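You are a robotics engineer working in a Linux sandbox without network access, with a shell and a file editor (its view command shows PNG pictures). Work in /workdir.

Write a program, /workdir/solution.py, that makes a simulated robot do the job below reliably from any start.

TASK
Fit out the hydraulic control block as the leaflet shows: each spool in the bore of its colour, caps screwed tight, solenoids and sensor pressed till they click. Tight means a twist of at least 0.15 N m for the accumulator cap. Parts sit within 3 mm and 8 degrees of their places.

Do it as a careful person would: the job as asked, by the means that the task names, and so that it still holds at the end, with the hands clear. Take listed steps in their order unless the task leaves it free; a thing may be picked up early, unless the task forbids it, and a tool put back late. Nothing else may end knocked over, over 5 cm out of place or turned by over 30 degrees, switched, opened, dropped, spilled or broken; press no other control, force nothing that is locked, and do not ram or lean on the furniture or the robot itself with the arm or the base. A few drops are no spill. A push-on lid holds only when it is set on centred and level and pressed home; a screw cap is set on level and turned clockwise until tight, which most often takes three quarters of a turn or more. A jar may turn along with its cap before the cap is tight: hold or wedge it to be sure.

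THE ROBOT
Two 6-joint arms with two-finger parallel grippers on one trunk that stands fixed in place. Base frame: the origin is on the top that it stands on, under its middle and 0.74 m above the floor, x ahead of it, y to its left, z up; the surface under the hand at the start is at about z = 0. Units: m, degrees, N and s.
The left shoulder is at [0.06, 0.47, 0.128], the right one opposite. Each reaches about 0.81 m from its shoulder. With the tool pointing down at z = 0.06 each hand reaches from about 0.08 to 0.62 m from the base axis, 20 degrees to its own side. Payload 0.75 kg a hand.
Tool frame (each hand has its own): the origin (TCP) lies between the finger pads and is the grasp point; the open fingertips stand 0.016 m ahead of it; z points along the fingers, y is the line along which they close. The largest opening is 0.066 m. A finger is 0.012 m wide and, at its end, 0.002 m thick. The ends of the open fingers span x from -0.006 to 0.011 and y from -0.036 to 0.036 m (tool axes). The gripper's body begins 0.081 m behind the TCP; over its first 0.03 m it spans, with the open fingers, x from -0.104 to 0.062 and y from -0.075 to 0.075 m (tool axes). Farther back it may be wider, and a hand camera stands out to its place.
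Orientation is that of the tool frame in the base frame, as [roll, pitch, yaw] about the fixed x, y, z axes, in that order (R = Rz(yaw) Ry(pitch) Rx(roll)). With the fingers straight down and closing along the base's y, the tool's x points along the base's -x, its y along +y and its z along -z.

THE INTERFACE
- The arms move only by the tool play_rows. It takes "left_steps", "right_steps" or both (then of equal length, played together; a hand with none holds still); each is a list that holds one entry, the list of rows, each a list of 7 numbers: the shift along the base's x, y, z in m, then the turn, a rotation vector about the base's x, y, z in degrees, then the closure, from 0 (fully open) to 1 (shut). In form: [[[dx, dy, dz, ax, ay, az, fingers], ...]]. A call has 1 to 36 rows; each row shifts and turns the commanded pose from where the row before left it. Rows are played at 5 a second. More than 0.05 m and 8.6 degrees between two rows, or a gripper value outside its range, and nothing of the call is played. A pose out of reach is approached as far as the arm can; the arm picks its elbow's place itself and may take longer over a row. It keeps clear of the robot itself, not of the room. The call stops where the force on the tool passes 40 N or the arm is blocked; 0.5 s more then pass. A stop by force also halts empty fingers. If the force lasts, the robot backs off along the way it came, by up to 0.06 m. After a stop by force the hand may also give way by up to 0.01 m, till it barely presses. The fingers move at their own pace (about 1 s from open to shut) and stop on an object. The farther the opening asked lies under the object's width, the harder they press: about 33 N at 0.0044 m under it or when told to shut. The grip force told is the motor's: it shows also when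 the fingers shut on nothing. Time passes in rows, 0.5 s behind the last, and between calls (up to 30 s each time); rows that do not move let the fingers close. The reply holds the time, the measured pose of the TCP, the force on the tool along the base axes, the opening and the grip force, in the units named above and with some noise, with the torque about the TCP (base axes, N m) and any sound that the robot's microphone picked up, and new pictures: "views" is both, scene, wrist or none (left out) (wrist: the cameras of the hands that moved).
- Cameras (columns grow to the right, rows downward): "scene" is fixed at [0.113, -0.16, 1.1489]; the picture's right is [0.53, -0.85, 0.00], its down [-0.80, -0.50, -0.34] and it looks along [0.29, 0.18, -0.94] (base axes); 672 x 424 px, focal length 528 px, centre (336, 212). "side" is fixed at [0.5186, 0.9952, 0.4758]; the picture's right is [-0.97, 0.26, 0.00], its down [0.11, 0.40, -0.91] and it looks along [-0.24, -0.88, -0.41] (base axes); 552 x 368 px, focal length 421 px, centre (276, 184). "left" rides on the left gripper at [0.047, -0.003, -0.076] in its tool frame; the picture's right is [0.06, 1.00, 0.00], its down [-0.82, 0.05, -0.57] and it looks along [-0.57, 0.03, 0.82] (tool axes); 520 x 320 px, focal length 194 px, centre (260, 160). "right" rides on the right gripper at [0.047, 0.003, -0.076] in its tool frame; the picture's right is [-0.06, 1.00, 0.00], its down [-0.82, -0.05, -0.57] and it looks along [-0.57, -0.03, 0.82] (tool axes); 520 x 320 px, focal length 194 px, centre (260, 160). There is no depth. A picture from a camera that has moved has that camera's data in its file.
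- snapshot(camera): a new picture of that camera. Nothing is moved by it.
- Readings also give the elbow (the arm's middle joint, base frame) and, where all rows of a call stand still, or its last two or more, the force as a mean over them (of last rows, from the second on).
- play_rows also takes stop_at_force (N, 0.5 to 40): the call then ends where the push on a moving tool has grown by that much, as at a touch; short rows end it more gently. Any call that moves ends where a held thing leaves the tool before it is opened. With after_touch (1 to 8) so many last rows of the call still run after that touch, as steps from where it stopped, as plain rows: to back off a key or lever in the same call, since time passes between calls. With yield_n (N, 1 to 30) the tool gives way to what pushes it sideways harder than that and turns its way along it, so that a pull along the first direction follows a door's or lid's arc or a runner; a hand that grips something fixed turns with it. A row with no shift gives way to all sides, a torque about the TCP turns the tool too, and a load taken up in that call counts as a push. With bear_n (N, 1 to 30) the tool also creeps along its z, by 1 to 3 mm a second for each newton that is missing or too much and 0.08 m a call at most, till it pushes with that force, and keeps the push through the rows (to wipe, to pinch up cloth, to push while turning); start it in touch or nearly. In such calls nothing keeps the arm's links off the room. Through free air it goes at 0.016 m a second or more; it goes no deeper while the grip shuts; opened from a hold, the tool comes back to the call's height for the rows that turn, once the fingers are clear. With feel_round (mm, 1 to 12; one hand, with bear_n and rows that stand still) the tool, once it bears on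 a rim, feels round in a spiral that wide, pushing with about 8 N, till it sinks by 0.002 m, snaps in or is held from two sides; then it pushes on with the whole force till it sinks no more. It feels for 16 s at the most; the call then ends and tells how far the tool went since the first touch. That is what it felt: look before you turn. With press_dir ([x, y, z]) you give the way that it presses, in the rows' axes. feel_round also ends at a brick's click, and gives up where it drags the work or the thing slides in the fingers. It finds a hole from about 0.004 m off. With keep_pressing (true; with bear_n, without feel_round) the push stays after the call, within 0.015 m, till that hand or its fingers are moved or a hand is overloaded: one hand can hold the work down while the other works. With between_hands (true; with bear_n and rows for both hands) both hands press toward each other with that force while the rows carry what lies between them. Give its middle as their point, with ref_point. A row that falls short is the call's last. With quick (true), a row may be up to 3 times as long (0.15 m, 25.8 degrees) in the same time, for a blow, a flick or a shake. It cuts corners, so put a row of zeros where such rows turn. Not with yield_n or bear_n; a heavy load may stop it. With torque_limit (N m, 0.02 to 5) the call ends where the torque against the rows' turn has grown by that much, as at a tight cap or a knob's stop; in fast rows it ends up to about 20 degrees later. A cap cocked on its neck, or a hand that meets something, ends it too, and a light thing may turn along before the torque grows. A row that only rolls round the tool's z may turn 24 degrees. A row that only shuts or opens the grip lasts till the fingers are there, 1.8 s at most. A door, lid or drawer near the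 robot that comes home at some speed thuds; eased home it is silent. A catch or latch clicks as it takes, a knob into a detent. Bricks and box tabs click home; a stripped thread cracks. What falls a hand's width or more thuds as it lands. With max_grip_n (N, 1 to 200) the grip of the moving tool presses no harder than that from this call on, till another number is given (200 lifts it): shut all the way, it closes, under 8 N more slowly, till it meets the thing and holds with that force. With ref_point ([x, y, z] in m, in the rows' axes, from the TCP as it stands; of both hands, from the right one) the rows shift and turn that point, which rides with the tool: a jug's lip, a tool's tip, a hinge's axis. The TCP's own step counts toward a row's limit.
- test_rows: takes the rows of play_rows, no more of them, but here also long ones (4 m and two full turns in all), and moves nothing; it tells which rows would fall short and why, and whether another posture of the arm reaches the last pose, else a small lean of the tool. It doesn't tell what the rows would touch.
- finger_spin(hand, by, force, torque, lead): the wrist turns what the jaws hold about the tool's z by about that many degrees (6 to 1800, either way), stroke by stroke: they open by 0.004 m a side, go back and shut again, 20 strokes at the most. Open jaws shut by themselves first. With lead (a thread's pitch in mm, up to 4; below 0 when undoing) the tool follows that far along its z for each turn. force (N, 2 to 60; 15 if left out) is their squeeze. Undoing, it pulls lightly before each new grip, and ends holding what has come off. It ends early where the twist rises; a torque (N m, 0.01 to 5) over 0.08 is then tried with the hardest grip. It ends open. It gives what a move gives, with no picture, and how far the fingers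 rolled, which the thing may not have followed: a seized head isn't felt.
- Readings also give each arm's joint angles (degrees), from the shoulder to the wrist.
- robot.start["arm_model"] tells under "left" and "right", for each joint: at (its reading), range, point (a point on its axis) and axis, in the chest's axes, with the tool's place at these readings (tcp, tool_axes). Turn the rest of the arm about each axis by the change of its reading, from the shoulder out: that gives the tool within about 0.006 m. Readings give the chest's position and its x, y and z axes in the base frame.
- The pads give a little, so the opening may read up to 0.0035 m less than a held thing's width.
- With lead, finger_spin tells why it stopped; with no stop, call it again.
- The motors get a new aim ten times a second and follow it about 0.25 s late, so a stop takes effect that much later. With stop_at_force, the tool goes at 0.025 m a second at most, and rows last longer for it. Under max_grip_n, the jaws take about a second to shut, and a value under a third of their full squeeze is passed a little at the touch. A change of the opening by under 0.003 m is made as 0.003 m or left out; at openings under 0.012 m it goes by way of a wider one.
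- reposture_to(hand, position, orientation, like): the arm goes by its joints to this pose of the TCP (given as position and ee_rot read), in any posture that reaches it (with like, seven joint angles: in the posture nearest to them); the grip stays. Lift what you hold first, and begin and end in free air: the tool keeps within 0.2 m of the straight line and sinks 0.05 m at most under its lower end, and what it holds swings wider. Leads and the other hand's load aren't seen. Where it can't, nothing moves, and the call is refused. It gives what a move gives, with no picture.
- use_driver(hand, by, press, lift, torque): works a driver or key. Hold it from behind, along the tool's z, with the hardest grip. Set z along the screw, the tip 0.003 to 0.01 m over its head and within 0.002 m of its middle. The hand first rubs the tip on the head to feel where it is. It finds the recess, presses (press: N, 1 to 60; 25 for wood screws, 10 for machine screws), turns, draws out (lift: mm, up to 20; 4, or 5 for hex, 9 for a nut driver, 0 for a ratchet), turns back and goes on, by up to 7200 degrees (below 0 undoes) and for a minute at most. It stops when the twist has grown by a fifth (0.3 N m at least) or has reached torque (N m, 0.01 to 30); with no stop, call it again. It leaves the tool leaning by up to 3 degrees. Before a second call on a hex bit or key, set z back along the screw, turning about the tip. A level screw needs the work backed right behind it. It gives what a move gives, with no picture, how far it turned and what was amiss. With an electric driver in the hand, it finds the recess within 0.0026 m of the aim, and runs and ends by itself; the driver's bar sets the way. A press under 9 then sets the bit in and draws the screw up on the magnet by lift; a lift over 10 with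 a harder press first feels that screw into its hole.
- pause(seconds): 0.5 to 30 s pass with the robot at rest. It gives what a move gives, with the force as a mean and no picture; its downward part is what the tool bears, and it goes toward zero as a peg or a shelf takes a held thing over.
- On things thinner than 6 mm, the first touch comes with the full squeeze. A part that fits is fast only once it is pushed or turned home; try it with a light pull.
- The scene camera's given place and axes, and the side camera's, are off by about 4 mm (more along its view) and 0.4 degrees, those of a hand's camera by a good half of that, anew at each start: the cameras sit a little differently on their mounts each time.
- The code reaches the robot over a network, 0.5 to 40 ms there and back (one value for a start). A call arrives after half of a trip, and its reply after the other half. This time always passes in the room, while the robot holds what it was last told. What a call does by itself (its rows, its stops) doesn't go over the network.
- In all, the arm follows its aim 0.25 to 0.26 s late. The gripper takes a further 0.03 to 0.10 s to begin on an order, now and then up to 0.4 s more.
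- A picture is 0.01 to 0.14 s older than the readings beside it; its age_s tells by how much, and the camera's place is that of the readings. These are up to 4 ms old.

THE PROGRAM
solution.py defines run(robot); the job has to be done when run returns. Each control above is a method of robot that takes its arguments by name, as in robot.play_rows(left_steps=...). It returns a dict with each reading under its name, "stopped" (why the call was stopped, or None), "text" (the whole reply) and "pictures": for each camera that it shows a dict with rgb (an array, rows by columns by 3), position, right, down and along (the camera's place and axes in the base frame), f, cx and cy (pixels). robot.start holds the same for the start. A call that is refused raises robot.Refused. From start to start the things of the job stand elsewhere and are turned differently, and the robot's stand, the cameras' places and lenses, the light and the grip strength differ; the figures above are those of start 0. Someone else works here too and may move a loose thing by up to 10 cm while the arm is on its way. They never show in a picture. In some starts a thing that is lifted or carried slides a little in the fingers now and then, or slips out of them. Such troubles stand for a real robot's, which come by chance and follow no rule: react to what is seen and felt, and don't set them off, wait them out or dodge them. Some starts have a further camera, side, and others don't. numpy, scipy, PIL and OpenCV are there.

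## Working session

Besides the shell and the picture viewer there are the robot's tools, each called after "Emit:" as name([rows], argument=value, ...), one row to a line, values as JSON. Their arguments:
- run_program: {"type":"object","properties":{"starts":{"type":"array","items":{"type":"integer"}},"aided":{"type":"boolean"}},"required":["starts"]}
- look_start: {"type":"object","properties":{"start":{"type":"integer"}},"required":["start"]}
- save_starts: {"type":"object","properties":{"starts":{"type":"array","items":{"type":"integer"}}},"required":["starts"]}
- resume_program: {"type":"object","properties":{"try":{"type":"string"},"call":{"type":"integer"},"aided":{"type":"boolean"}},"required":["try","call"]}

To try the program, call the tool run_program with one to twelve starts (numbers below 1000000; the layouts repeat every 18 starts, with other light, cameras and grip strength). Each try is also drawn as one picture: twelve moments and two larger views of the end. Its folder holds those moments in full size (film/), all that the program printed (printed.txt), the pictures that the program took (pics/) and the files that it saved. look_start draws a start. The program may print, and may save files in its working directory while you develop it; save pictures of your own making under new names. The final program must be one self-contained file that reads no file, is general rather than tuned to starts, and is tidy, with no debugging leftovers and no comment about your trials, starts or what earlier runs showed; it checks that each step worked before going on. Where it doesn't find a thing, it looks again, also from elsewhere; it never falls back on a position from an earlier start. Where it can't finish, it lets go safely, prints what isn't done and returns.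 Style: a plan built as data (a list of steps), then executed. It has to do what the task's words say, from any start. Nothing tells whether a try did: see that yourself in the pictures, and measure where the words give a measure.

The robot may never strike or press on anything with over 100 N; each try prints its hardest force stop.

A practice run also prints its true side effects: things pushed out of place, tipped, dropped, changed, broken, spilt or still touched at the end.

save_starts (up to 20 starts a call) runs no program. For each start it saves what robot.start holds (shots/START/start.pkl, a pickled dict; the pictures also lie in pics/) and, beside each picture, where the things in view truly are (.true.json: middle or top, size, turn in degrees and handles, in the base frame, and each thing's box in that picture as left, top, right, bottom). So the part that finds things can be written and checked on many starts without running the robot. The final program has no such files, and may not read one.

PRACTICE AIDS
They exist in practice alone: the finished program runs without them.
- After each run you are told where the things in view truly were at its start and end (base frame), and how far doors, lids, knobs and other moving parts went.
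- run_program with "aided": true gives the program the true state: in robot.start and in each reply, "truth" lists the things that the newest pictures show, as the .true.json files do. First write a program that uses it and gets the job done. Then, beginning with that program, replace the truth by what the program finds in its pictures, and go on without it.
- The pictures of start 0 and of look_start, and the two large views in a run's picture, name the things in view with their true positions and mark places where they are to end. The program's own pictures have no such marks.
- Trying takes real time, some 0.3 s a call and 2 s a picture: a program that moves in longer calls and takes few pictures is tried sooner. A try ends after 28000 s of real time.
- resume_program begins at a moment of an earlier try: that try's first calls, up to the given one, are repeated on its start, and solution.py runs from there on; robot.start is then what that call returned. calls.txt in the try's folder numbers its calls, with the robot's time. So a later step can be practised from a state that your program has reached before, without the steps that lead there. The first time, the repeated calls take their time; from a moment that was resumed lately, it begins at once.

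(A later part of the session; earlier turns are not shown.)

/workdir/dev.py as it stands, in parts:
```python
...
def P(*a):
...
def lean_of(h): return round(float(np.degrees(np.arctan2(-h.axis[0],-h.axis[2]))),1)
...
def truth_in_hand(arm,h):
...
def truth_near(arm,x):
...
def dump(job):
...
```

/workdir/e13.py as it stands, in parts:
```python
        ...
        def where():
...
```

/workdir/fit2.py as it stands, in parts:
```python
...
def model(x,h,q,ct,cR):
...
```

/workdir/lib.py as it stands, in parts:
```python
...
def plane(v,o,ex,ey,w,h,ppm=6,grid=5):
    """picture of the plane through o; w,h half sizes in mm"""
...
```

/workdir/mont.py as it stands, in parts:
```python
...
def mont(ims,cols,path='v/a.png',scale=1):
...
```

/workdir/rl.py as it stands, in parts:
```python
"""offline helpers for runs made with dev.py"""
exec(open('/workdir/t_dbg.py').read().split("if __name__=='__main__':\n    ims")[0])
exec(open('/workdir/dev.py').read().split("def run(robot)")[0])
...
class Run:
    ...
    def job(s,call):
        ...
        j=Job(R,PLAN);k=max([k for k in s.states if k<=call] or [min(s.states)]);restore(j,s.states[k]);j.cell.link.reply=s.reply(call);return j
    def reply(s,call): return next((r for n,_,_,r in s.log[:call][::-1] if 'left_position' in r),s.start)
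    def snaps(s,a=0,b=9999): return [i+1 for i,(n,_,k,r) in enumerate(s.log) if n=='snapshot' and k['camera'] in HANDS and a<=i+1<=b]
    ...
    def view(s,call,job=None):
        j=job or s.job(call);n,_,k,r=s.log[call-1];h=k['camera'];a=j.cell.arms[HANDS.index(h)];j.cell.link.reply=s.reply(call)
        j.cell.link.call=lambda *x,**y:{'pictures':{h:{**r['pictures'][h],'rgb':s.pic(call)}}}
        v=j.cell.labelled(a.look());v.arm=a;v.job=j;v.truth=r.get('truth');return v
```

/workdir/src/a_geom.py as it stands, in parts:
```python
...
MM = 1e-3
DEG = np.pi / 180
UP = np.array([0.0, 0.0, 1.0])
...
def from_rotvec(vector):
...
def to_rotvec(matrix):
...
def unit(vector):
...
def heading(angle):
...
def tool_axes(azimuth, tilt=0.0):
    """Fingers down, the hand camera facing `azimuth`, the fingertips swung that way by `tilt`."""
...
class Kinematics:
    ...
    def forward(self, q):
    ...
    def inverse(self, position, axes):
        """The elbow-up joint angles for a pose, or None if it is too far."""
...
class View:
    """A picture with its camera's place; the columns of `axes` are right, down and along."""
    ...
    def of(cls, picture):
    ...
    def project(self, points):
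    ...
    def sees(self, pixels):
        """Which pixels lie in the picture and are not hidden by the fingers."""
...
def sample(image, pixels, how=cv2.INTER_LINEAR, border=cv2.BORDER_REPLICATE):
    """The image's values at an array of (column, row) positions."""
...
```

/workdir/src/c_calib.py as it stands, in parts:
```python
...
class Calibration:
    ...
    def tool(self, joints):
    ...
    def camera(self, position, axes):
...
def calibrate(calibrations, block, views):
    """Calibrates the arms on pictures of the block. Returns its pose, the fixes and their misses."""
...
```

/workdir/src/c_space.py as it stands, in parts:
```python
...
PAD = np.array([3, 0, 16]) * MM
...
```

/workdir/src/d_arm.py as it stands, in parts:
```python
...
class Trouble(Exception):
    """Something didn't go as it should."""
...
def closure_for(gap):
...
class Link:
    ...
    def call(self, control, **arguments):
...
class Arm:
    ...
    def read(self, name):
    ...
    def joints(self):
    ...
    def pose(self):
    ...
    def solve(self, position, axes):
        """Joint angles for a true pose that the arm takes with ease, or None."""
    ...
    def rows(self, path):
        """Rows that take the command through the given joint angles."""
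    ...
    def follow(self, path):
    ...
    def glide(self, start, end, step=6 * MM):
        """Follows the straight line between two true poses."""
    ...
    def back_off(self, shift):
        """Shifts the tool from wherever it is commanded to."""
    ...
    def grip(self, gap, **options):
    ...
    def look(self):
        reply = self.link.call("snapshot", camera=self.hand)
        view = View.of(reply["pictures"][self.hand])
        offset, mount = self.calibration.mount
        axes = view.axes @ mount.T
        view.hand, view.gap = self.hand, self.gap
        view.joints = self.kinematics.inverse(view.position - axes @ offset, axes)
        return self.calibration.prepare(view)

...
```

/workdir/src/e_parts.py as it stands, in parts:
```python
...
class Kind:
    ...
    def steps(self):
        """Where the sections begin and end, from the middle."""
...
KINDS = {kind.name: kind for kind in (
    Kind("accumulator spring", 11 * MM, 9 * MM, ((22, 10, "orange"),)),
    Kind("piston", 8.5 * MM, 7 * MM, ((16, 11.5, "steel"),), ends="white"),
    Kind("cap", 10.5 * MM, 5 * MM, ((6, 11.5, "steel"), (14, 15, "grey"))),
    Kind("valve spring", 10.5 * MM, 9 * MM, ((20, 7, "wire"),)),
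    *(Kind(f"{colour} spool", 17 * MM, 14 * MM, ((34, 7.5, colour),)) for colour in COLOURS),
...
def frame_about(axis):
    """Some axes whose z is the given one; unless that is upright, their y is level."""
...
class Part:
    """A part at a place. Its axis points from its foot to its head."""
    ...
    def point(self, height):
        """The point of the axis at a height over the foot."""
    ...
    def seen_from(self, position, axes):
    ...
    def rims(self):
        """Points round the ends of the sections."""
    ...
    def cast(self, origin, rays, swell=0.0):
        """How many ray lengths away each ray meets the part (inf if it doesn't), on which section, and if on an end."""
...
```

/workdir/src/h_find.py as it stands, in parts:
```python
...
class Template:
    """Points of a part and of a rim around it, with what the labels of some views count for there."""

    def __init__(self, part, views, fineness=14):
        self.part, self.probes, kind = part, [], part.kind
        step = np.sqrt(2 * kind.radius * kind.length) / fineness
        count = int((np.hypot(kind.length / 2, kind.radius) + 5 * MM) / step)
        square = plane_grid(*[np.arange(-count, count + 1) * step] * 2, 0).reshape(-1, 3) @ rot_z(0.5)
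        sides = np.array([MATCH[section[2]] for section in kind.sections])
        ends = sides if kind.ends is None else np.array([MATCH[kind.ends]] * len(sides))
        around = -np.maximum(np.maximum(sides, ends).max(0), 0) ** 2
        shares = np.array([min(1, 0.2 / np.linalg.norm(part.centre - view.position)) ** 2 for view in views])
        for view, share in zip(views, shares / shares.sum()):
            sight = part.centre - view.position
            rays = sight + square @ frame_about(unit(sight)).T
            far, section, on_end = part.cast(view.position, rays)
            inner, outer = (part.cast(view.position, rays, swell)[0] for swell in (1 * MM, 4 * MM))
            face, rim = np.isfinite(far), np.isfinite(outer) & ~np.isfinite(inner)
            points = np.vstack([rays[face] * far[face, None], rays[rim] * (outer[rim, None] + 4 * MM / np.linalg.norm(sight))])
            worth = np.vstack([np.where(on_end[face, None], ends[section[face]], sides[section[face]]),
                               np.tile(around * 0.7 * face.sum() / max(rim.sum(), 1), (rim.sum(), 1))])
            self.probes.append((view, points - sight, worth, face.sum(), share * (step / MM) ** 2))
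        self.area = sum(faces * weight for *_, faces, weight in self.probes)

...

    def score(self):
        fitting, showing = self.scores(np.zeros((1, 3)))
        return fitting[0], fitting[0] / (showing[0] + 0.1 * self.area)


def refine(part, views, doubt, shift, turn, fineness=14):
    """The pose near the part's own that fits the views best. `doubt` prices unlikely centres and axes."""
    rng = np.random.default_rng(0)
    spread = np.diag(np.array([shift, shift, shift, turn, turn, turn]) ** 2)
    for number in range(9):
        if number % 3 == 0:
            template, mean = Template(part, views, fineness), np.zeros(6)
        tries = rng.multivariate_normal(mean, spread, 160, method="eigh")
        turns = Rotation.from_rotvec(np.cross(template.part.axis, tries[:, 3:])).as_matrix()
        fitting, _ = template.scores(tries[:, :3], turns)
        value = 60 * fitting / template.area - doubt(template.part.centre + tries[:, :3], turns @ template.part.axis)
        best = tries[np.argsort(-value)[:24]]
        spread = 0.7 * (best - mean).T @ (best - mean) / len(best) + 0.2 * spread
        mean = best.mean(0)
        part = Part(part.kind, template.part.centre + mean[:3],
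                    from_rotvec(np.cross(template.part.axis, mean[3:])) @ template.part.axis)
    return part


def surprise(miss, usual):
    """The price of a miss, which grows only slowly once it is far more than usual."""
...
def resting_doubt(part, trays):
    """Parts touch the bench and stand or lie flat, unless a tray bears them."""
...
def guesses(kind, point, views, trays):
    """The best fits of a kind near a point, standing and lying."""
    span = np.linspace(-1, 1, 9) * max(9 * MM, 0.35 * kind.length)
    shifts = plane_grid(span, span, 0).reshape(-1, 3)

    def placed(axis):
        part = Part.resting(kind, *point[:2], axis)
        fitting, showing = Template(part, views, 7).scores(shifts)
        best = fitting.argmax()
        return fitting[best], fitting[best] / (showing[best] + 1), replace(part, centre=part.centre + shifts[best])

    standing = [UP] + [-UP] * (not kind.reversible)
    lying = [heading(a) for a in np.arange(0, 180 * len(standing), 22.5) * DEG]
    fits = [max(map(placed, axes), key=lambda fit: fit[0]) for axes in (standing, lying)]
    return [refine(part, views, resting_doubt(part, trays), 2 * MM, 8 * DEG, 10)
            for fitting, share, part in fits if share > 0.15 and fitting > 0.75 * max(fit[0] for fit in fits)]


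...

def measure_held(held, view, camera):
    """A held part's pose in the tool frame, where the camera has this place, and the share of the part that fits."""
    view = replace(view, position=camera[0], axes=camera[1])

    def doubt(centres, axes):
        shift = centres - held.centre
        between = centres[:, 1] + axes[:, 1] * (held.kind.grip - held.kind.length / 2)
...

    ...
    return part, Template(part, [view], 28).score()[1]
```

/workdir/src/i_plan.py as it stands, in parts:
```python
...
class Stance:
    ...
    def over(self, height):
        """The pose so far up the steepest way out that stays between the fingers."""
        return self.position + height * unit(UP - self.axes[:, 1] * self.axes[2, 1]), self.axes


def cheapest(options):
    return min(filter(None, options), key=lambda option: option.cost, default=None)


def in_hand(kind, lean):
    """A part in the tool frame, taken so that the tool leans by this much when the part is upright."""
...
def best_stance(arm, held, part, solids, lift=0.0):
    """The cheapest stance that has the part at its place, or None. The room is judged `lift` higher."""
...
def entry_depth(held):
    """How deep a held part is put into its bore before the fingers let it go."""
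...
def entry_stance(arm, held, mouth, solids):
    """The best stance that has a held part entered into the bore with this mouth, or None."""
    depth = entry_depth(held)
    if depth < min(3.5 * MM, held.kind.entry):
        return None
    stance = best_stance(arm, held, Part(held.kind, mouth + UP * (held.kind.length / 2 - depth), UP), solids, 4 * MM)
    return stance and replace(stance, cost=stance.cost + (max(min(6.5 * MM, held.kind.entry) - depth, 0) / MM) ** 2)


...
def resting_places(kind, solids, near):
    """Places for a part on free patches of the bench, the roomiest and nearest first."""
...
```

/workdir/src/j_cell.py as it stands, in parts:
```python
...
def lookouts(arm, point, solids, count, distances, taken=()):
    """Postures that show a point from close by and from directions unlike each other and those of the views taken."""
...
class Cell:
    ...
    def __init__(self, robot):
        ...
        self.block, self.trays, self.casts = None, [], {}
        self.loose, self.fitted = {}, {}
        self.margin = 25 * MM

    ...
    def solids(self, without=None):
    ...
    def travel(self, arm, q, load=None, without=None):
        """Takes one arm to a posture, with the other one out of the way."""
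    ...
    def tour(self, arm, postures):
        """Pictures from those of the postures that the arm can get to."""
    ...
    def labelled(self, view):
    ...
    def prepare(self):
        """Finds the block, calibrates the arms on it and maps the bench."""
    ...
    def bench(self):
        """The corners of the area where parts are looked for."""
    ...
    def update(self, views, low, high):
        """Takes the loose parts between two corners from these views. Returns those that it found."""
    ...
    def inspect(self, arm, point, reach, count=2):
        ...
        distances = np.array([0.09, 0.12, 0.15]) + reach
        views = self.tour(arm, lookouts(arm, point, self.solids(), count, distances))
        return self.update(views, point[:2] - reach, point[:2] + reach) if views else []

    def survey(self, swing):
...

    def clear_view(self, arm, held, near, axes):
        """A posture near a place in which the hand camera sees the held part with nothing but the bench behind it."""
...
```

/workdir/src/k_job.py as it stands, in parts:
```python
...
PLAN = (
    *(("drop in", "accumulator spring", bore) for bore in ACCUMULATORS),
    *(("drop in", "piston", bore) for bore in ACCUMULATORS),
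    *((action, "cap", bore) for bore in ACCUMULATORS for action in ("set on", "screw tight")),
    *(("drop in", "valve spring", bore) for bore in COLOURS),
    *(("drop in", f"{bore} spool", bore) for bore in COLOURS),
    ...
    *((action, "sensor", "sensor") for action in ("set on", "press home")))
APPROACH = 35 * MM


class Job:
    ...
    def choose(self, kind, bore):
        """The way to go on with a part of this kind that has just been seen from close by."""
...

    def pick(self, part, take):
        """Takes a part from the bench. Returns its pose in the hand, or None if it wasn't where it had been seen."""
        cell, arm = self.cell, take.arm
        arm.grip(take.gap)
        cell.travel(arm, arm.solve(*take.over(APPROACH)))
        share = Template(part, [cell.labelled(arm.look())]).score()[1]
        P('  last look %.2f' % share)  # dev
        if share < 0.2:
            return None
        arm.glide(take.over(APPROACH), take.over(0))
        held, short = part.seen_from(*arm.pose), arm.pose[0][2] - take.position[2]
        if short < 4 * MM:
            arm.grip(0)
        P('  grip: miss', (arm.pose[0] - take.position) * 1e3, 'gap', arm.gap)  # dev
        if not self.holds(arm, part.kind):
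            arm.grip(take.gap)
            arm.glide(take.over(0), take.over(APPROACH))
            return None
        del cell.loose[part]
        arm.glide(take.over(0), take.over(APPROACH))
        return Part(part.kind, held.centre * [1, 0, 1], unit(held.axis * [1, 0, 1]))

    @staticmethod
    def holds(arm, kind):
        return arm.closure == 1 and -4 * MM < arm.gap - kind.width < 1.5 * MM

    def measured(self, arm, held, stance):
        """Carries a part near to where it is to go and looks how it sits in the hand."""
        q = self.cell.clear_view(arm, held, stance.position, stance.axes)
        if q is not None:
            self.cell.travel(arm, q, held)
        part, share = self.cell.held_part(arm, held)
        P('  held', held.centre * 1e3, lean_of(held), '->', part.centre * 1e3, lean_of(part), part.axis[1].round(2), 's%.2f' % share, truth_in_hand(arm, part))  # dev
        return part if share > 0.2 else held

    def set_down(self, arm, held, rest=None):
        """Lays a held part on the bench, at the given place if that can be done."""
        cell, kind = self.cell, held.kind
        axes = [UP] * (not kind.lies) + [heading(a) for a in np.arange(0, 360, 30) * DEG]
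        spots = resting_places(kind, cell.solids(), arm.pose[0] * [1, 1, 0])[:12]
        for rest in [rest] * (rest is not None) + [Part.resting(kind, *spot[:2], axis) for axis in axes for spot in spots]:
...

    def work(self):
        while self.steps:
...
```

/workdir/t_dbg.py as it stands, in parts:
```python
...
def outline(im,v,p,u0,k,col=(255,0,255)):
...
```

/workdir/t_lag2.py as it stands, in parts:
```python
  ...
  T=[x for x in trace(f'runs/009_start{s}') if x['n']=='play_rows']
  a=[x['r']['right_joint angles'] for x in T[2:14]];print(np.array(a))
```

```bash
cd /workdir && cat > t1.py <<'E'
exec(open('rl.py').read())
R=Run('015');j=R.job(200)
for a,y in zip(j.cell.arms,(-3,3)):
    h=a.hand;rows=[]
    for c in R.snaps():
        if R.log[c-1][2]['camera']!=h: continue
        r=R.reply(c);pic=R.log[c-1][3]['pictures'][h];v=View.of({**pic,'rgb':0});q=np.radians(np.array(r[h+'_joint angles'])[[0,1,3,4,5,6]])
        p,A=a.kinematics.forward(q);B=Rotation.from_euler('xyz',r[h+'_ee_rot'],True).as_matrix()
        rows.append(np.r_[r['time_s'],r[h+'_position'],(r[h+'_position']-p)*1e3,A.T@(v.position-p)*1e3,(v.position-B@np.array([47,y,-75.5])*MM-r[h+'_position'])*1e3,to_rotvec(A.T@B)/DEG])
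    X=np.array(rows);print(h,X.mean(0)[4:],X.std(0)[4:]);print(X[::3,:13])
E
python3 t1.py
```

```text
left [  0.02  -0.06   0.1   46.53  -3.23 -75.48   0.33  -0.76   0.01   0.    -0.06  -0.04] [0.25 0.22 0.28 0.5  0.54 0.31 0.2  0.16 0.13 0.05 0.06 0.05]
[[ 15.7    0.38   0.07   0.14   0.25   0.25   0.38  46.14  -3.08 -75.66   0.25  -0.87   0.19]
 [ 23.     0.33   0.04   0.19  -0.42  -0.16   0.16  47.61  -3.76 -75.86   0.02  -0.8   -0.18]
 [ 35.8    0.39   0.06   0.14   0.01  -0.06  -0.23  46.16  -2.62 -75.28   0.55  -0.77   0.07]
 [ 43.6    0.43   0.11   0.15  -0.38  -0.    -0.12  46.91  -1.98 -75.18   0.67  -1.12   0.12]
 [131.3    0.36   0.42   0.19   0.38   0.1    0.6   46.67  -3.46 -75.89   0.12  -0.59  -0.09]
 [137.5    0.24   0.54   0.19   0.18  -0.07  -0.16  46.96  -3.79 -75.3    0.09  -0.69  -0.06]
 [144.2    0.51   0.63   0.19  -0.43  -0.35   0.03  47.34  -4.1  -75.86   0.37  -0.8    0.16]
 [150.9    0.29   0.28   0.19  -0.36  -0.14  -0.41  45.98  -3.54 -75.31   0.7   -0.82   0.1 ]
 [157.1    0.17   0.19   0.19   0.01   0.02   0.16  46.2   -2.8  -75.6    0.58  -0.77  -0.02]
 [163.     0.43   0.16   0.19   0.    -0.36  -0.12  46.23  -3.52 -75.16   0.37  -0.51   0.07]
 [201.6    0.36   0.22   0.09  -0.13   0.2    0.15  46.85  -2.27 -75.34   0.18  -0.83  -0.05]
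 [222.1    0.36   0.12   0.12  -0.4    0.07   0.06  46.3   -3.48 -75.66   0.43  -0.94   0.1 ]
 [245.8    0.25   0.58   0.09   0.13  -0.13   0.16  46.3   -2.53 -74.83   0.37  -0.9    0.  ]
 [268.1    0.35   0.12   0.12   0.53   0.14   0.39  45.98  -2.99 -75.87   0.28  -0.95   0.08]]
right [  0.06  -0.04   0.03  48.05   2.26 -75.33  -0.41  -1.39  -0.73  -0.01  -0.03   0.05] [0.24 0.19 0.31 0.76 0.59 0.55 0.18 0.18 0.15 0.04 0.04 0.04]
[[ 60.9    0.38   0.03   0.16  -0.36   0.04   0.39  48.48   3.4  -75.84  -0.38  -1.32  -0.84]
 [ 67.     0.43  -0.07   0.21   0.24  -0.32  -0.08  48.73   3.76 -75.31  -0.28  -1.24  -0.94]
 [ 73.2    0.38   0.01   0.2   -0.56   0.19   0.37  48.48   2.78 -75.79  -0.49  -1.29  -0.4 ]
 [ 80.5    0.36   0.03   0.13   0.2   -0.26   0.2   48.66   2.37 -76.07  -0.49  -1.49  -0.65]
 [ 94.4    0.42  -0.16   0.19  -0.25   0.09   0.23  48.43   2.21 -75.38  -0.29  -1.5   -0.86]
 [ 99.5    0.2   -0.34   0.19  -0.11   0.23   0.21  47.65   2.31 -74.78   0.01  -1.19  -0.77]
 [105.7    0.21  -0.1    0.19   0.52   0.07  -0.14  48.36   2.37 -74.65  -0.39  -1.47  -0.8 ]
 [112.8    0.45  -0.4    0.19   0.09  -0.15  -0.11  47.54   1.32 -74.82  -0.33  -1.52  -0.67]
 [118.9    0.34  -0.57   0.2    0.09   0.07  -0.38  46.77   1.27 -74.18  -0.69  -1.66  -1.09]
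 [125.8    0.44  -0.6    0.19   0.29  -0.09   0.36  46.73   1.48 -75.07  -0.54  -1.44  -0.82]
 [294.5    0.52  -0.22   0.08   0.49  -0.36   0.2   45.82   2.81 -74.24  -0.8   -1.17  -1.  ]
 [317.3    0.35   0.11   0.11   0.18  -0.32  -0.7   49.04   1.87 -75.61  -0.48  -1.59  -0.65]
 [345.5    0.32   0.14   0.12   0.23   0.05  -0.13  48.35   2.04 -75.64  -0.34  -1.42  -0.73]
 [368.6    0.35   0.1    0.11  -0.17   0.09  -0.35  48.79   2.41 -75.92  -0.54  -1.64  -0.67]]
```

```bash
cd /workdir && python3 - <<'E'
s=open('src/d_arm.py').read()
a=s.index("        offset, mount = self.calibration.mount\n");b=s.index("        return self.calibration.prepare(view)")
s=s[:a]+"        view.hand, view.joints, view.gap = self.hand, self.joints, self.gap\n"+s[b:]
open('src/d_arm.py','w').write(s)
E
cat > t1.py <<'E'
exec(open('rl.py').read())
R=Run('015');j=R.job(124);ims=[]
V=[R.view(c,j) for c in R.snaps(0,55)]
b,fx,ms=calibrate({a.hand:a.calibration for a in j.cell.arms},j.cell.block,V);print(b*1e3,ms)
for a in j.cell.arms: print(a.hand,a.calibration.errors[:6]/DEG,a.calibration.errors[6:9]*1e3,a.calibration.errors[9:12]/DEG,a.calibration.errors[12:15]*1e3,a.calibration.mount[0]*1e3)
for c in (128,131,136,176,179,184):
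    v=R.view(c,j);p,A=v.arm.calibration.tool(v.joints)
    ims.append(plane(v,p+A@[0.009,0,0.016],A[:,1],A@[0.8,0,0.6],40,12,7))
mont(ims,2)
j.cell.block=b
for k in R.states: R.states[k].update(block=b,arms=[(a.calibration.errors,*x[1:]) for a,x in zip(j.cell.arms,R.states[k]['arms'])])
pickle.dump(R.states,open(R.dir+'/states.pkl','wb'))
E
python3 t1.py
```

```text
[378.64  48.57   3.27] [1.08 1.94 2.89 2.58 1.92 2.25 2.42 1.58 1.4  1.26 1.62 2.02 1.24 0.9  0.99 1.44 1.13 1.   1.02 1.36 1.2  1.61 1.38 1.44]
left [-0.71  0.18  0.    1.66  0.65 -0.49] [-1.84 -0.1   1.08] [ 0.12 -0.02 -0.01] [ 0.19 -1.19  0.24] [ 46.6   -3.64 -75.69]
right [ 1.46  0.2   0.3  -4.23 -0.82 -2.07] [ 0.87 -1.16 -3.28] [ 0.07 -0.   -0.02] [-0.2   1.19  0.58] [ 47.25   1.56 -75.  ]
```

View /workdir/v/a.png

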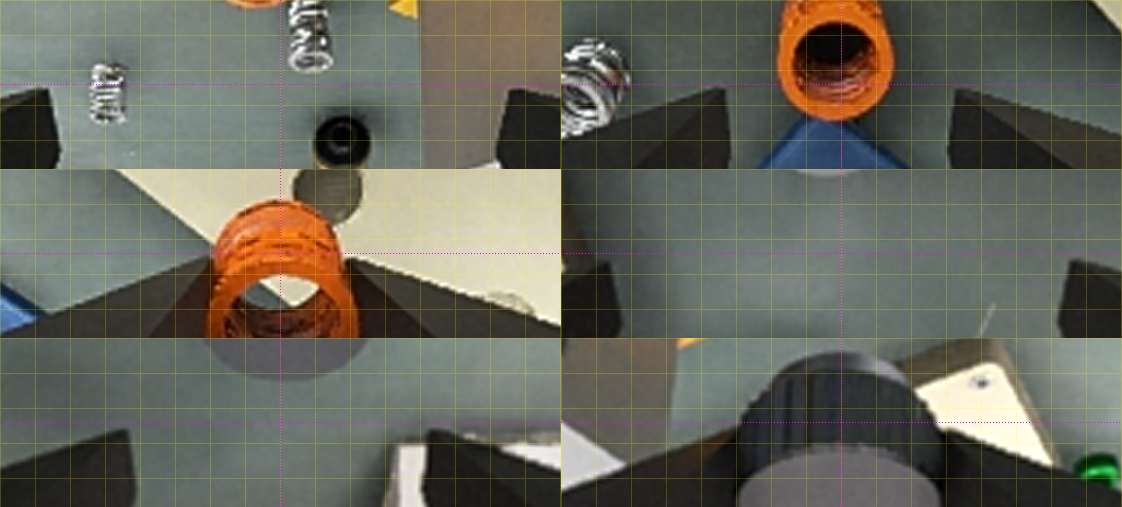

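```bash
cd /workdir && python3 - <<'E'
s=open('src/h_find.py').read()
s=s[:s.index("def measure_held(")]+'''def outline(part, eye):
    """Points on the edges of a part that show from a place, with the edges' directions there."""
    points, tangents, frame = [], [], frame_about(part.axis)
    sight = (eye - part.centre) @ frame
    for low, high, radius in zip(part.kind.steps, part.kind.steps[1:], part.kind.radii):
        ring = np.array([heading(a) for a in np.arange(0, 2 * np.pi, 1.2 * MM / radius)])
        for height in (low, high):
            points.append(radius * ring + height * UP)
            tangents.append(np.cross(UP, ring))
        grazing = np.arccos(min(radius / np.hypot(*sight[:2]), 1))
        for side in (-1, 1) if grazing else ():
            heights = np.arange(low + 0.6 * MM, high, 1.2 * MM)[:, None]
            points.append(radius * heading(np.arctan2(sight[1], sight[0]) + side * grazing) + heights * UP)
            tangents.append(np.tile(UP, (len(heights), 1)))
    points, tangents = part.centre + np.vstack(points) @ frame.T, np.vstack(tangents) @ frame.T
    shows = part.cast(eye, points - eye, -0.1 * MM)[0] > 0.995
    return points[shows], tangents[shows]


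class Edges:
    """The edges of a part in some views, with how sharply the pictures change across them nearby."""
    OFFSETS = np.arange(-14, 14.01, 0.25)

    def __init__(self, part, views):
        self.part, self.probes = part, []
        for view in views:
            points, tangents = outline(part, view.position)
            pixels = view.project(points)
            along = view.project(points + MM * tangents) - pixels
            along /= np.linalg.norm(along, axis=1, keepdims=True) + 1e-9
            normals = along[:, ::-1] * [1, -1]
            lines = pixels[:, None] + self.OFFSETS[:, None] * normals[:, None]
            image = cv2.GaussianBlur(np.log(view.rgb.astype(np.float32) + 25), (0, 0), 0.6)
            change = sum(sample(image, lines + side * along[:, None] + step * normals[:, None]) * step
                         for side in (-1, 0, 1) for step in (-0.6, 0.6))
            sharp = np.linalg.norm(change, axis=-1).astype(np.float32)
            sharp = (sharp / (cv2.dilate(sharp, np.ones((1, 17))) + 0.15)) ** 2
            self.probes.append((view, points - part.centre, pixels, normals, np.where(view.sees(lines), sharp, 0.3)))

    def scores(self, shifts, turns):
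        """For each shift, with its turn about the middle, how well the edges fit."""
        total = 0.0
        for view, points, pixels, normals, sharp in self.probes:
            moved = view.project(points @ turns.transpose(0, 2, 1) + (self.part.centre + shifts)[:, None])
            columns = (((moved - pixels) * normals).sum(-1) - self.OFFSETS[0]) / 0.25
            total += sample(sharp, np.stack([columns, np.broadcast_to(np.arange(len(points)), columns.shape)], -1)).mean(1)
        return total / len(self.probes)


def measure_held(held, view, camera):
    """A held part's pose in the tool frame, where the camera has this place, and how well its edges fit."""
    view = replace(view, position=camera[0], axes=camera[1])
    spans = np.arange(-6, 6.1, 0.75) * MM, np.array([-0.5, 0, 0.5]) * MM, np.arange(-6, 6.1, 1) * MM, np.arange(-24, 25, 3) * DEG
    part = held
    for scale in (1, 0.3, 0.1):
        tries = np.stack(np.meshgrid(*spans), -1).reshape(-1, 4) * [scale, scale ** 0.5, scale, scale]
        turns = Rotation.from_rotvec(tries[:, 3:] * [0, 1, 0]).as_matrix()
        centres, axes = part.centre + tries[:, :3], turns @ part.axis
        fit, shift = Edges(part, [view]).scores(tries[:, :3], turns), centres - held.centre
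        doubt = ((centres[:, 1] / (0.6 * MM)) ** 2 + surprise(shift[:, 0], 2 * MM) + surprise(shift[:, 2], MM)
                 + surprise(np.cross(held.axis, axes)[:, 1], 1.5 * DEG))
        best = np.argmax(100 * fit - doubt)
        part = Part(held.kind, centres[best], axes[best])
    return part, fit[best]
'''
open('src/h_find.py','w').write(s)
s=open('rl.py').read()
s+='''
def zoom(v,parts,c=None,size=240,r=0.028):
    c=parts[0].centre if c is None else c;u=v.project(c);k=size/2/(v.f*r/((c-v.position)@v.axes[:,2]))
    g=(np.stack(np.meshgrid(np.arange(size),np.arange(size)),-1)-size/2)/k+u
    im=(255*(sample(np.ascontiguousarray(v.rgb),g,cv2.INTER_CUBIC)/255)**0.7).astype('u1')
    for p,col in zip(parts,[(255,0,255),(0,255,255),(255,255,0)]*9):
        for x in (v.project(edge_points(p,v.position)[0])-u)*k+size/2: cv2.circle(im,tuple((x*8).astype(int).tolist()),5,col,-1,cv2.LINE_AA,3)
    return im
'''
open('rl.py','w').write(s)
E
sed -i 's/def outline(part, eye)/def edge_points(part, eye)/; s/= outline(part, view.position)/= edge_points(part, view.position)/' src/h_find.py
cat > t1.py <<'E'
exec(open('rl.py').read())
R=Run('015');ims=[]
H={136:('accumulator spring',2.91,14.79,0),138:('accumulator spring',2.91,14.79,0),159:('piston',4.52,16.18,0),161:('piston',4.52,16.18,0)}
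for c in (136,138,159,161,184,186,193,195,204,206,219,228):
    v=R.view(c);p,A=v.arm.calibration.tool(v.joints);k,x,z,l=H.get(c,('cap',5.02,17.87,30));h=Part(KINDS[k],np.array([x,0,z])*MM,UP@tool_axes(0,l*DEG))
    t=time.time();m,f=measure_held(h,v,v.arm.calibration.camera(np.zeros(3),np.eye(3)));print(c,m.centre*1e3,lean_of(m),m.point(0)*1e3,'%.2f %.1fs'%(f,time.time()-t))
    ims.append(zoom(v,[m.moved(p,A)]))
mont(ims,4)
E
python3 t1.py
```

```text
136 [ 3.29 -0.16 14.49] 0.9 [ 3.46 -0.16 25.49] 0.47 0.6s
138 [ 3.59 -0.16 14.29] 1.8 [ 3.93 -0.16 25.28] 0.47 0.5s
159 [ 4.29  0.   16.18] -1.8 [ 4.04  0.   24.18] 0.41 0.5s
161 [ 4.29  0.   16.78] -0.9 [ 4.17  0.   24.78] 0.48 0.5s
184 [ 0.89 -0.34 22.87] 30.6 [ 5.99 -0.34 31.48] 0.49 0.8s
186 [ 1.04 -0.27 22.47] 30.0 [ 6.04 -0.27 31.13] 0.43 0.8s
193 [ 2.17 -0.5  17.77] 27.3 [ 6.76 -0.5  26.66] 0.41 0.8s
195 [ 2.02 -0.27 18.47] 27.9 [ 6.7  -0.27 27.31] 0.43 0.8s
204 [ 1.87 -0.34 19.07] 29.4 [ 6.78 -0.34 27.78] 0.42 0.8s
206 [ 2.02 -0.34 19.07] 30.0 [ 7.02 -0.34 27.73] 0.42 0.7s
219 [ 2.02 -0.34 18.47] 29.1 [ 6.88 -0.34 27.21] 0.42 0.8s
228 [ 1.94 -0.34 18.87] 29.4 [ 6.85 -0.34 27.58] 0.42 0.9s
```

View /workdir/v/a.png

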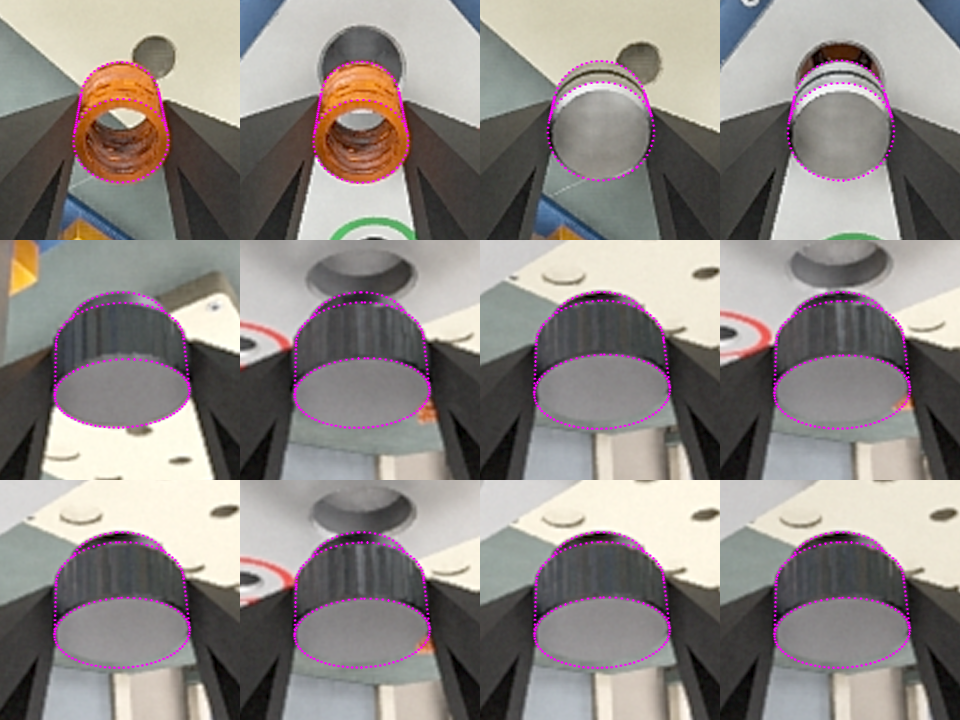

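```bash
cd /workdir && python3 - <<'E'
s=open('src/h_find.py').read()
s=s.replace('''    def score(self):
        fitting, showing = self.scores(np.zeros((1, 3)))
        return fitting[0], fitting[0] / (showing[0] + 0.1 * self.area)
''','''    def score(self):
        fitting, showing = self.scores(np.zeros((1, 3)))
        return fitting[0], fitting[0] / (showing[0] + 0.1 * self.area)

    def worth(self, shifts, turns):
        return 60 * self.scores(shifts, turns)[0] / self.area
''')
s=s.replace('''def refine(part, views, doubt, shift, turn, fineness=14):
    """The pose near the part's own that fits the views best. `doubt` prices unlikely centres and axes."""''','''def refine(part, model, views, doubt, shift, turn):
    """The pose near the part's own at which its model fits the views best. `doubt` prices unlikely centres and axes."""''')
s=s.replace("template, mean = Template(part, views, fineness), np.zeros(6)","template, mean = model(part, views), np.zeros(6)")
s=s.replace('''        fitting, _ = template.scores(tries[:, :3], turns)
        value = 60 * fitting / template.area - doubt(''','''        value = template.worth(tries[:, :3], turns) - doubt(''')
s=s.replace("def __init__(self, part, views, fineness=14):","def __init__(self, part, views, fineness=11):")
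s=s.replace("refine(part, views, resting_doubt(part, trays), 2 * MM, 8 * DEG, 10)","refine(part, Template, views, resting_doubt(part, trays), 2 * MM, 8 * DEG)")
s=s.replace('''    def scores(self, shifts, turns):
        """For each shift, with its turn about the middle, how well the edges fit."""''','''    def worth(self, shifts, turns):
        """For each shift, with its turn about the middle, how well the edges fit, up to 100."""''')
s=s.replace("return total / len(self.probes)","return 100 * total / len(self.probes)")
s=s[:s.index("def measure_held(")]+'''def polish(part, views, trays):
    """The pose of a resting part made exact by its edges."""
    resting = resting_doubt(part, trays)

    def doubt(centres, axes):
        return (resting(centres, axes) + (np.linalg.norm(centres - part.centre, axis=1) / (1.5 * MM)) ** 2
                + (np.linalg.norm(axes - part.axis, axis=1) / (5 * DEG)) ** 2)

    return refine(part, Edges, views, doubt, MM, 2.5 * DEG)


def measure_held(held, view, camera):
    """A held part's pose in the tool frame, where the camera has this place, and how well its edges fit.

    The picture tells little of its distance, so that stays as it was unless the part has plainly slid."""
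    view, sight = replace(view, position=camera[0], axes=camera[1]), unit((held.centre - camera[0]) * [1, 0, 1])
    ways = np.array([np.cross([0, 1, 0], sight), [0, 1, 0], sight])
    spans = np.arange(-7, 7.1, 0.7) * MM, np.array([-0.5, 0, 0.5]) * MM, np.arange(-8, 8.1, 2) * MM, np.arange(-27, 28, 3) * DEG
    part = held
    for scale in (1, 0.3, 0.1):
        tries = np.stack(np.meshgrid(*spans), -1).reshape(-1, 4) * [scale, scale ** 0.5, scale, scale]
        shifts, turns = tries[:, :3] @ ways, Rotation.from_rotvec(tries[:, 3:] * [0, 1, 0]).as_matrix()
        centres, axes, fit = part.centre + shifts, turns @ part.axis, Edges(part, [view]).worth(shifts, turns)
        across, _, along = np.abs((centres - held.centre) @ ways.T).T
        doubt = ((centres[:, 1] / (0.6 * MM)) ** 2 + 2 * surprise(across, 1.5 * MM) + (along / np.maximum(MM, 0.7 * across)) ** 2
                 + 2 * surprise(np.cross(held.axis, axes)[:, 1], 2 * DEG))
        best = np.argmax(fit - doubt)
        part = Part(held.kind, centres[best], axes[best])
    return part, fit[best]
'''
open('src/h_find.py','w').write(s)
E
cat > t_shape.py <<'E'
exec(open('rl.py').read())
from scipy.optimize import minimize
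def fit_shape(groups,kind,make,x0):
    """groups: [(part, views)], make(x)->sections"""
    def total(x,show=False):
        k=replace(kind,sections=make(x));t=0;out=[]
        for p,V in groups:
            q=refine(Part(k,p.centre,p.axis),Edges,V,lambda c,a:(np.linalg.norm(a-p.axis,axis=1)/(2*DEG))**2+(np.linalg.norm(c-p.centre,axis=1)/(3*MM))**2,MM,1*DEG)
            t+=len(V)*Edges(q,V).worth(np.zeros((1,3)),np.eye(3)[None])[0];out.append(q)
        return (t/sum(len(V) for _,V in groups),out)
    x=np.array(x0,float)
    for it in range(2):
        for i in range(len(x)):
            d=np.array([-1.5,-1,-.5,0,.5,1,1.5])*(1,.5)[it];sc=[total(x+e*np.eye(len(x))[i])[0] for e in d];x[i]+=d[np.argmax(sc)]
            if it: print(i,x[i],np.round(sc,1))
    return x,total(x)[1]
if __name__=='__main__':
    R=Run('015');k=KINDS['cap'];V=[R.view(c) for c in (174,176,179)];G=[(Part(k,np.array([.521,-.223,.009]),UP),V)]
    for c in (184,193,228):
        v=R.view(c);G.append((Part(k,np.array([.002,0,.019]),UP@tool_axes(0,30*DEG)).moved(*v.arm.calibration.tool(v.joints)),[v]))
    x,Q=fit_shape(G,k,lambda x:((x[0],x[1],'steel'),(20-x[0],x[2],'grey')),[6,11.5,15]);print(x,Q[0].centre*1e3,[q.seen_from(*g[1][0].arm.calibration.tool(g[1][0].joints)).centre*1e3 for q,g in zip(Q[1:],G[1:])])
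    print(Q[0].seen_from(*V[0].arm.calibration.tool(V[0].arm.kinematics.inverse(np.array(R.reply(181)['right_position']),Rotation.from_euler('xyz',R.reply(181)['right_ee_rot'],True).as_matrix()))).centre*1e3)
    mont([zoom(v,[q]) for q,g in zip(Q,G) for v in g[1]],6)
E
python3 t_shape.py
```

```text
0 6.0 [39.1 39.9 40.7 41.  41.  40.5 40. ]
1 10.75 [42.3 42.2 41.7 41.  40.1 38.8 37.5]
2 14.5 [34.5 38.6 41.8 42.3 40.5 37.7 34.9]
[ 6.   10.75 14.5 ] [ 520.62 -221.09    9.04] [array([ 2.09, -0.46, 20.65]), array([ 2.06, -0.39, 20.29]), array([ 2.2 , -0.27, 19.96])]
[ 4.64  0.48 16.96]
```

View /workdir/v/a.png

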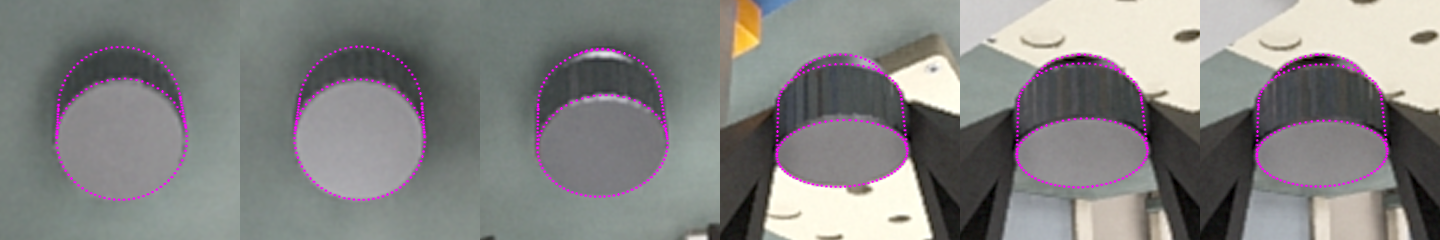

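```bash
cd /workdir && python3 - <<'E'
s=open('src/e_parts.py').read()
s=s.replace('((6, 11.5, "steel"), (14, 15, "grey"))','((6, 11, "steel"), (13.3, 15, "grey"), (0.7, 14.3, "grey"))')
open('src/e_parts.py','w').write(s)

s=open('src/i_plan.py').read()
s=s.replace('''        return self.position + height * unit(UP - self.axes[:, 1] * self.axes[2, 1]), self.axes
''','''        return self.position + height * unit(UP - self.axes[:, 1] * self.axes[2, 1]), self.axes

    def corrected(self, held):
        """The nearest stance that has the part at the same place although it sits in the hand like this."""
        place = self.held.moved(self.position, self.axes)
        axes = from_rotvec(np.cross(self.axes @ held.axis, place.axis)) @ self.axes
        return replace(self, held=held, position=place.centre - axes @ held.centre, axes=axes)
''')
s=s.replace('''    return stance and replace(stance, cost=stance.cost + (max(min(6.5 * MM, held.kind.entry) - depth, 0) / MM) ** 2)
''','''    shallow = max(min(6.5 * MM, held.kind.entry) - depth, 0) / MM
    sideways = np.cross(held.axis, unit(held.centre - arm.calibration.mount[0]))[1]
    return stance and replace(stance, cost=stance.cost + shallow ** 2 + 3 * sideways ** 2)
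''')
s=s.replace('''    """The best stance that has a held part entered into the bore with this mouth, or None."""''','''    """The best stance that has a held part entered into the bore with this mouth, or None.

    The hand camera judges the place of the foot best when it looks along the part."""''')
open('src/i_plan.py','w').write(s)

s=open('src/j_cell.py').read()
s=s[:s.index("    def clear_view(")].rstrip()+"\n"
s=s.replace("        self.loose, self.fitted = {}, {}\n","        self.loose, self.fitted, self.close_ups = {}, {}, []\n")
s=s.replace('''        views = self.tour(arm, lookouts(arm, point, self.solids(), count, distances))
        return self.update(views, point[:2] - reach, point[:2] + reach) if views else []
''','''        self.close_ups = self.tour(arm, lookouts(arm, point, self.solids(), count, distances))
        return self.update(self.close_ups, point[:2] - reach, point[:2] + reach) if self.close_ups else []
''')
open('src/j_cell.py','w').write(s)

s=open('src/k_job.py').read()
a=s.index("    def pick(self");b=s.index("    def work(self")
s=s[:a]+'''    def pick(self, part, take):
        """Takes a part from the bench. Returns its pose in the hand, or None if it wasn't where it had been seen."""
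        cell, arm = self.cell, take.arm
        arm.grip(take.gap)
        cell.travel(arm, arm.solve(*take.over(APPROACH)))
        view = cell.labelled(arm.look())
        share = Template(part, [view]).score()[1]
        if share < 0.2:
            P('  last look %.2f' % share)  # dev
            return None
        exact = polish(part, cell.close_ups + [view], cell.trays)
        P('  last look %.2f' % share, 'polish', (exact.centre - part.centre) * 1e3, (exact.axis - part.axis) / DEG)  # dev
        goal = take.position + (exact.centre - part.centre) * [1, 1, 0.5], take.axes
        arm.glide(take.over(APPROACH), goal)
        held = exact.seen_from(*arm.pose)
        if arm.pose[0][2] - goal[0][2] < 4 * MM:
            arm.grip(0)
        P('  grip: miss', (arm.pose[0] - goal[0]) * 1e3, 'gap', arm.gap)  # dev
        if not self.holds(arm, part.kind):
            arm.grip(take.gap)
            arm.glide(goal, take.over(APPROACH))
            return None
        del cell.loose[part]
        arm.glide(goal, take.over(APPROACH))
        axis = held.axis * np.sign(held.axis @ take.held.axis)
        return Part(part.kind, held.centre * [1, 0, 1], unit(axis * [1, 0, 1]))

    @staticmethod
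    def holds(arm, kind):
        return arm.closure == 1 and -4 * MM < arm.gap - kind.width < 1.5 * MM

    def measured(self, arm, held):
        """How a part sits in the hand now."""
        part, fit = measure_held(held, arm.look(), arm.calibration.camera(np.zeros(3), np.eye(3)))
        P('  held', held.centre * 1e3, lean_of(held), '->', part.centre * 1e3, lean_of(part), 'fit %.0f' % fit, truth_in_hand(arm, part))  # dev
        return part

    def line_up(self, arm, held, find_stance):
        """Carries a part over the place that `find_stance` has for it. Returns the stance there, or None, and the part in the hand."""
        for _ in range(3):
            stance = find_stance(held)
            if stance is None:
                break
            self.cell.travel(arm, arm.solve(*stance.over(APPROACH)), held)
            held = self.measured(arm, held)
            if np.linalg.norm(held.rims() - stance.held.rims(), axis=1).max() < 2.5 * MM:
                return stance.corrected(held), held
        return None, held

    def set_down(self, arm, held, rest=None):
        """Lays a held part on the bench, at the given place if that can be done."""
        cell, kind = self.cell, held.kind
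        axes = [UP] * (not kind.lies) + [heading(a) for a in np.arange(0, 360, 30) * DEG]
        spots = resting_places(kind, cell.solids(), arm.pose[0] * [1, 1, 0])[:12]
        for rest in [rest] * (rest is not None) + [Part.resting(kind, *spot[:2], axis) for axis in axes for spot in spots]:
            stance, held = self.line_up(arm, held, lambda part: best_stance(arm, part, rest, cell.solids()))
            if stance is not None:
                arm.glide(stance.over(APPROACH), stance.over(0.5 * MM))
                arm.grip(stance.gap)
                arm.glide(stance.over(0.5 * MM), stance.over(APPROACH))
                cell.loose[rest] = 1.0
                return
        raise Trouble(f"there is no place to lay the {kind.name} down")

    def fetch(self, kind, bore):
        """Takes a part, by way of a resting place where it must. Returns the arm and the part in its hand."""
        for _ in range(8):
            move = self.choose(kind, bore)
            held = self.pick(move.part, move.take)
            if held is not None and move.rest is None:
                return move.take.arm, held
            if held is not None:
                self.set_down(move.take.arm, held, move.rest)
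        raise Trouble(f"no {kind.name} could be taken")

    def enter(self, stance, mouth, offset):
        """Lowers the foot of a held part into a bore, aiming so far beside its middle. Tells whether it went in."""
        arm, depth, shift = stance.arm, entry_depth(stance.held), offset

        def foot():
            return stance.held.moved(*arm.pose).point(0) - mouth

        def at(height):
            return stance.position + shift + UP * (depth + height), stance.axes

        arm.glide(at(15 * MM), at(3 * MM))
        for _ in range(3):
            miss = foot() * [1, 1, 0] - offset
            P('   over', foot() * 1e3)  # dev
            if np.linalg.norm(miss) < 0.8 * MM:
                break
            arm.glide(at(3 * MM), at(10 * MM))
            shift = shift - 0.6 * miss
            arm.glide(at(10 * MM), at(3 * MM))
        height = 3 * MM
        for goal in (5 * MM, depth) if depth > 7.5 * MM else (depth,):
            arm.glide(at(height), at(-goal), 3 * MM)
            height = -goal
            P('   down %.1f' % (goal * 1e3), foot() * 1e3, arm.read('ft_force'))  # dev
            if foot()[2] > 2 * MM - goal:
                position, axes = at(height - MM)
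                circle = [position + 1.3 * MM * heading(a) for a in np.arange(0, 361, 60) * DEG] + [position]
                arm.follow([arm.calibration.joints(point, axes) for point in circle])
                P('   wiggle', foot() * 1e3, arm.read('ft_force'))  # dev
            if foot()[2] > 2.3 * MM - goal:
                return False
        return True

    def insert(self, kind, bore):
        """Fetches a part and enters it. Returns the stance that it is still held in."""
        cell, mouth = self.cell, self.cell.mouth(bore)
        for _ in range(3):
            arm, held = self.fetch(kind, bore)
            for forth, aside in SEARCH:
                stance, held = self.line_up(arm, held, lambda part: entry_stance(arm, part, mouth, cell.solids()))
                if stance is None:
                    break
                across = unit(stance.axes[:, 1] * [1, 1, 0])
                if self.enter(stance, mouth, forth * np.cross(across, UP) + aside * across):
                    return stance
                arm.glide(arm.pose, stance.over(APPROACH))
            self.set_down(arm, held)
        raise Trouble(f"the {kind.name} doesn't go into its bore")

    def drop_in(self, kind, bore):
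        stance = self.insert(kind, bore)
        arm = stance.arm
        arm.grip(stance.gap)
        arm.grip(0)
        P('  after', arm.gap)  # dev
        arm.grip(stance.gap)
        arm.glide(arm.pose, stance.over(APPROACH))
        P('  truth', truth_near(arm, self.cell.mouth(bore)))  # dev

    def set_on(self, kind, bore):
        stance = self.insert(kind, bore)
        arm = stance.arm
        self.cell.fitted[bore] = stance.held.moved(*arm.pose)
        arm.grip(stance.gap)
        arm.glide(arm.pose, stance.over(APPROACH))
        P('  truth', truth_near(arm, self.cell.mouth(bore)))  # dev

    def grasp_fitted(self, bore, options):
        """Shuts a hand on the part that stands in a bore, in the best of these ways to hold it. Returns that stance."""
        cell, part = self.cell, self.cell.fitted[bore]
        stance = cheapest(best_stance(arm, held, part, cell.solids(part)) for arm in cell.arms for held in options)
        if stance is None:
            raise Trouble(f"no hand gets at the {part.kind.name}")
        arm = stance.arm
        arm.grip(stance.gap)
        cell.travel(arm, arm.solve(*stance.over(APPROACH)))
        arm.look()  # dev
        arm.glide(stance.over(APPROACH), stance.over(0))
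        arm.grip(0)
        P('  grasp', arm.hand, lean_of(stance.held), (arm.pose[0] - stance.position) * 1e3, arm.gap, arm.joints / DEG)  # dev
        return stance

    def screw_tight(self, kind, bore):
        stance = self.grasp_fitted(bore, [Part(kind, (PAD[2] + kind.grip - kind.length / 2) * UP, -UP)])
        arm = stance.arm
        for _ in range(2):
            reply = self.cell.link.call("finger_spin", hand=arm.hand, by=720, force=30, torque=0.25, lead=2)
            P('  spin', (arm.pose[0] - stance.position) * 1e3, arm.gap, reply['time_s'], arm.read('ft_torque'), arm.joints / DEG)  # dev
        arm.closure = closure_for(stance.gap)
        arm.back_off(UP * 0.025)
        P('  truth', truth_near(arm, self.cell.mouth(bore)))  # dev

    def press_home(self, kind, bore):
        stub = replace(kind, grip=kind.length - kind.sections[-1][0] * MM + 2 * MM)
        stance = self.grasp_fitted(bore, [in_hand(stub, lean * DEG) for lean in (0, 10, -10, 20, -20)])
        arm = stance.arm
        for k in range(6):
            arm.glide(stance.over(-k * 5 * MM), stance.over(-(k + 1) * 5 * MM), 2.5 * MM)
            P('  press', k, (arm.pose[0] - stance.position) * 1e3, arm.read('ft_force'), arm.gap)  # dev
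        arm.glide(stance.over(-30 * MM), arm.pose)
        arm.grip(stance.gap)
        arm.glide(arm.pose, stance.over(APPROACH))
        P('  truth', truth_near(arm, self.cell.mouth(bore)))  # dev

'''+s[b:]
s=s.replace("APPROACH = 35 * MM\n",'''APPROACH = 30 * MM
# Where a bore is felt for, along the fingers and across them.
SEARCH = np.array([(0, 0), (0, 0), (2, 0), (-2, 0), (0, 1.5), (0, -1.5), (4, 0), (-4, 0)]) * MM
''')
open('src/k_job.py','w').write(s)
E
cat > x1.py <<'E'
DEVPLAN=[s for s in PLAN if s[2]=='left accumulator' and s[1]=='cap']+[s for s in PLAN if s[2]=='red']+[s for s in PLAN if s[1] in('strainer','sensor')]
def experiment(job):
    for a in job.cell.arms: a.command=None
    while job.steps:
        try: job.work()
        except Trouble as e:
            P('TROUBLE',e);job.steps.pop(0)
            for a in job.cell.arms: a.grip(0.045);a.back_off(UP*0.04)
E
python3 build.py --from 015_start0 171 x1.py; sed -n 169,173p runs/015_start0/calls.txt
```

```text
169 278.9 s play_rows
170 281.5 s play_rows
171 281.5 s snapshot
172 285.9 s play_rows
173 289.2 s play_rows
```

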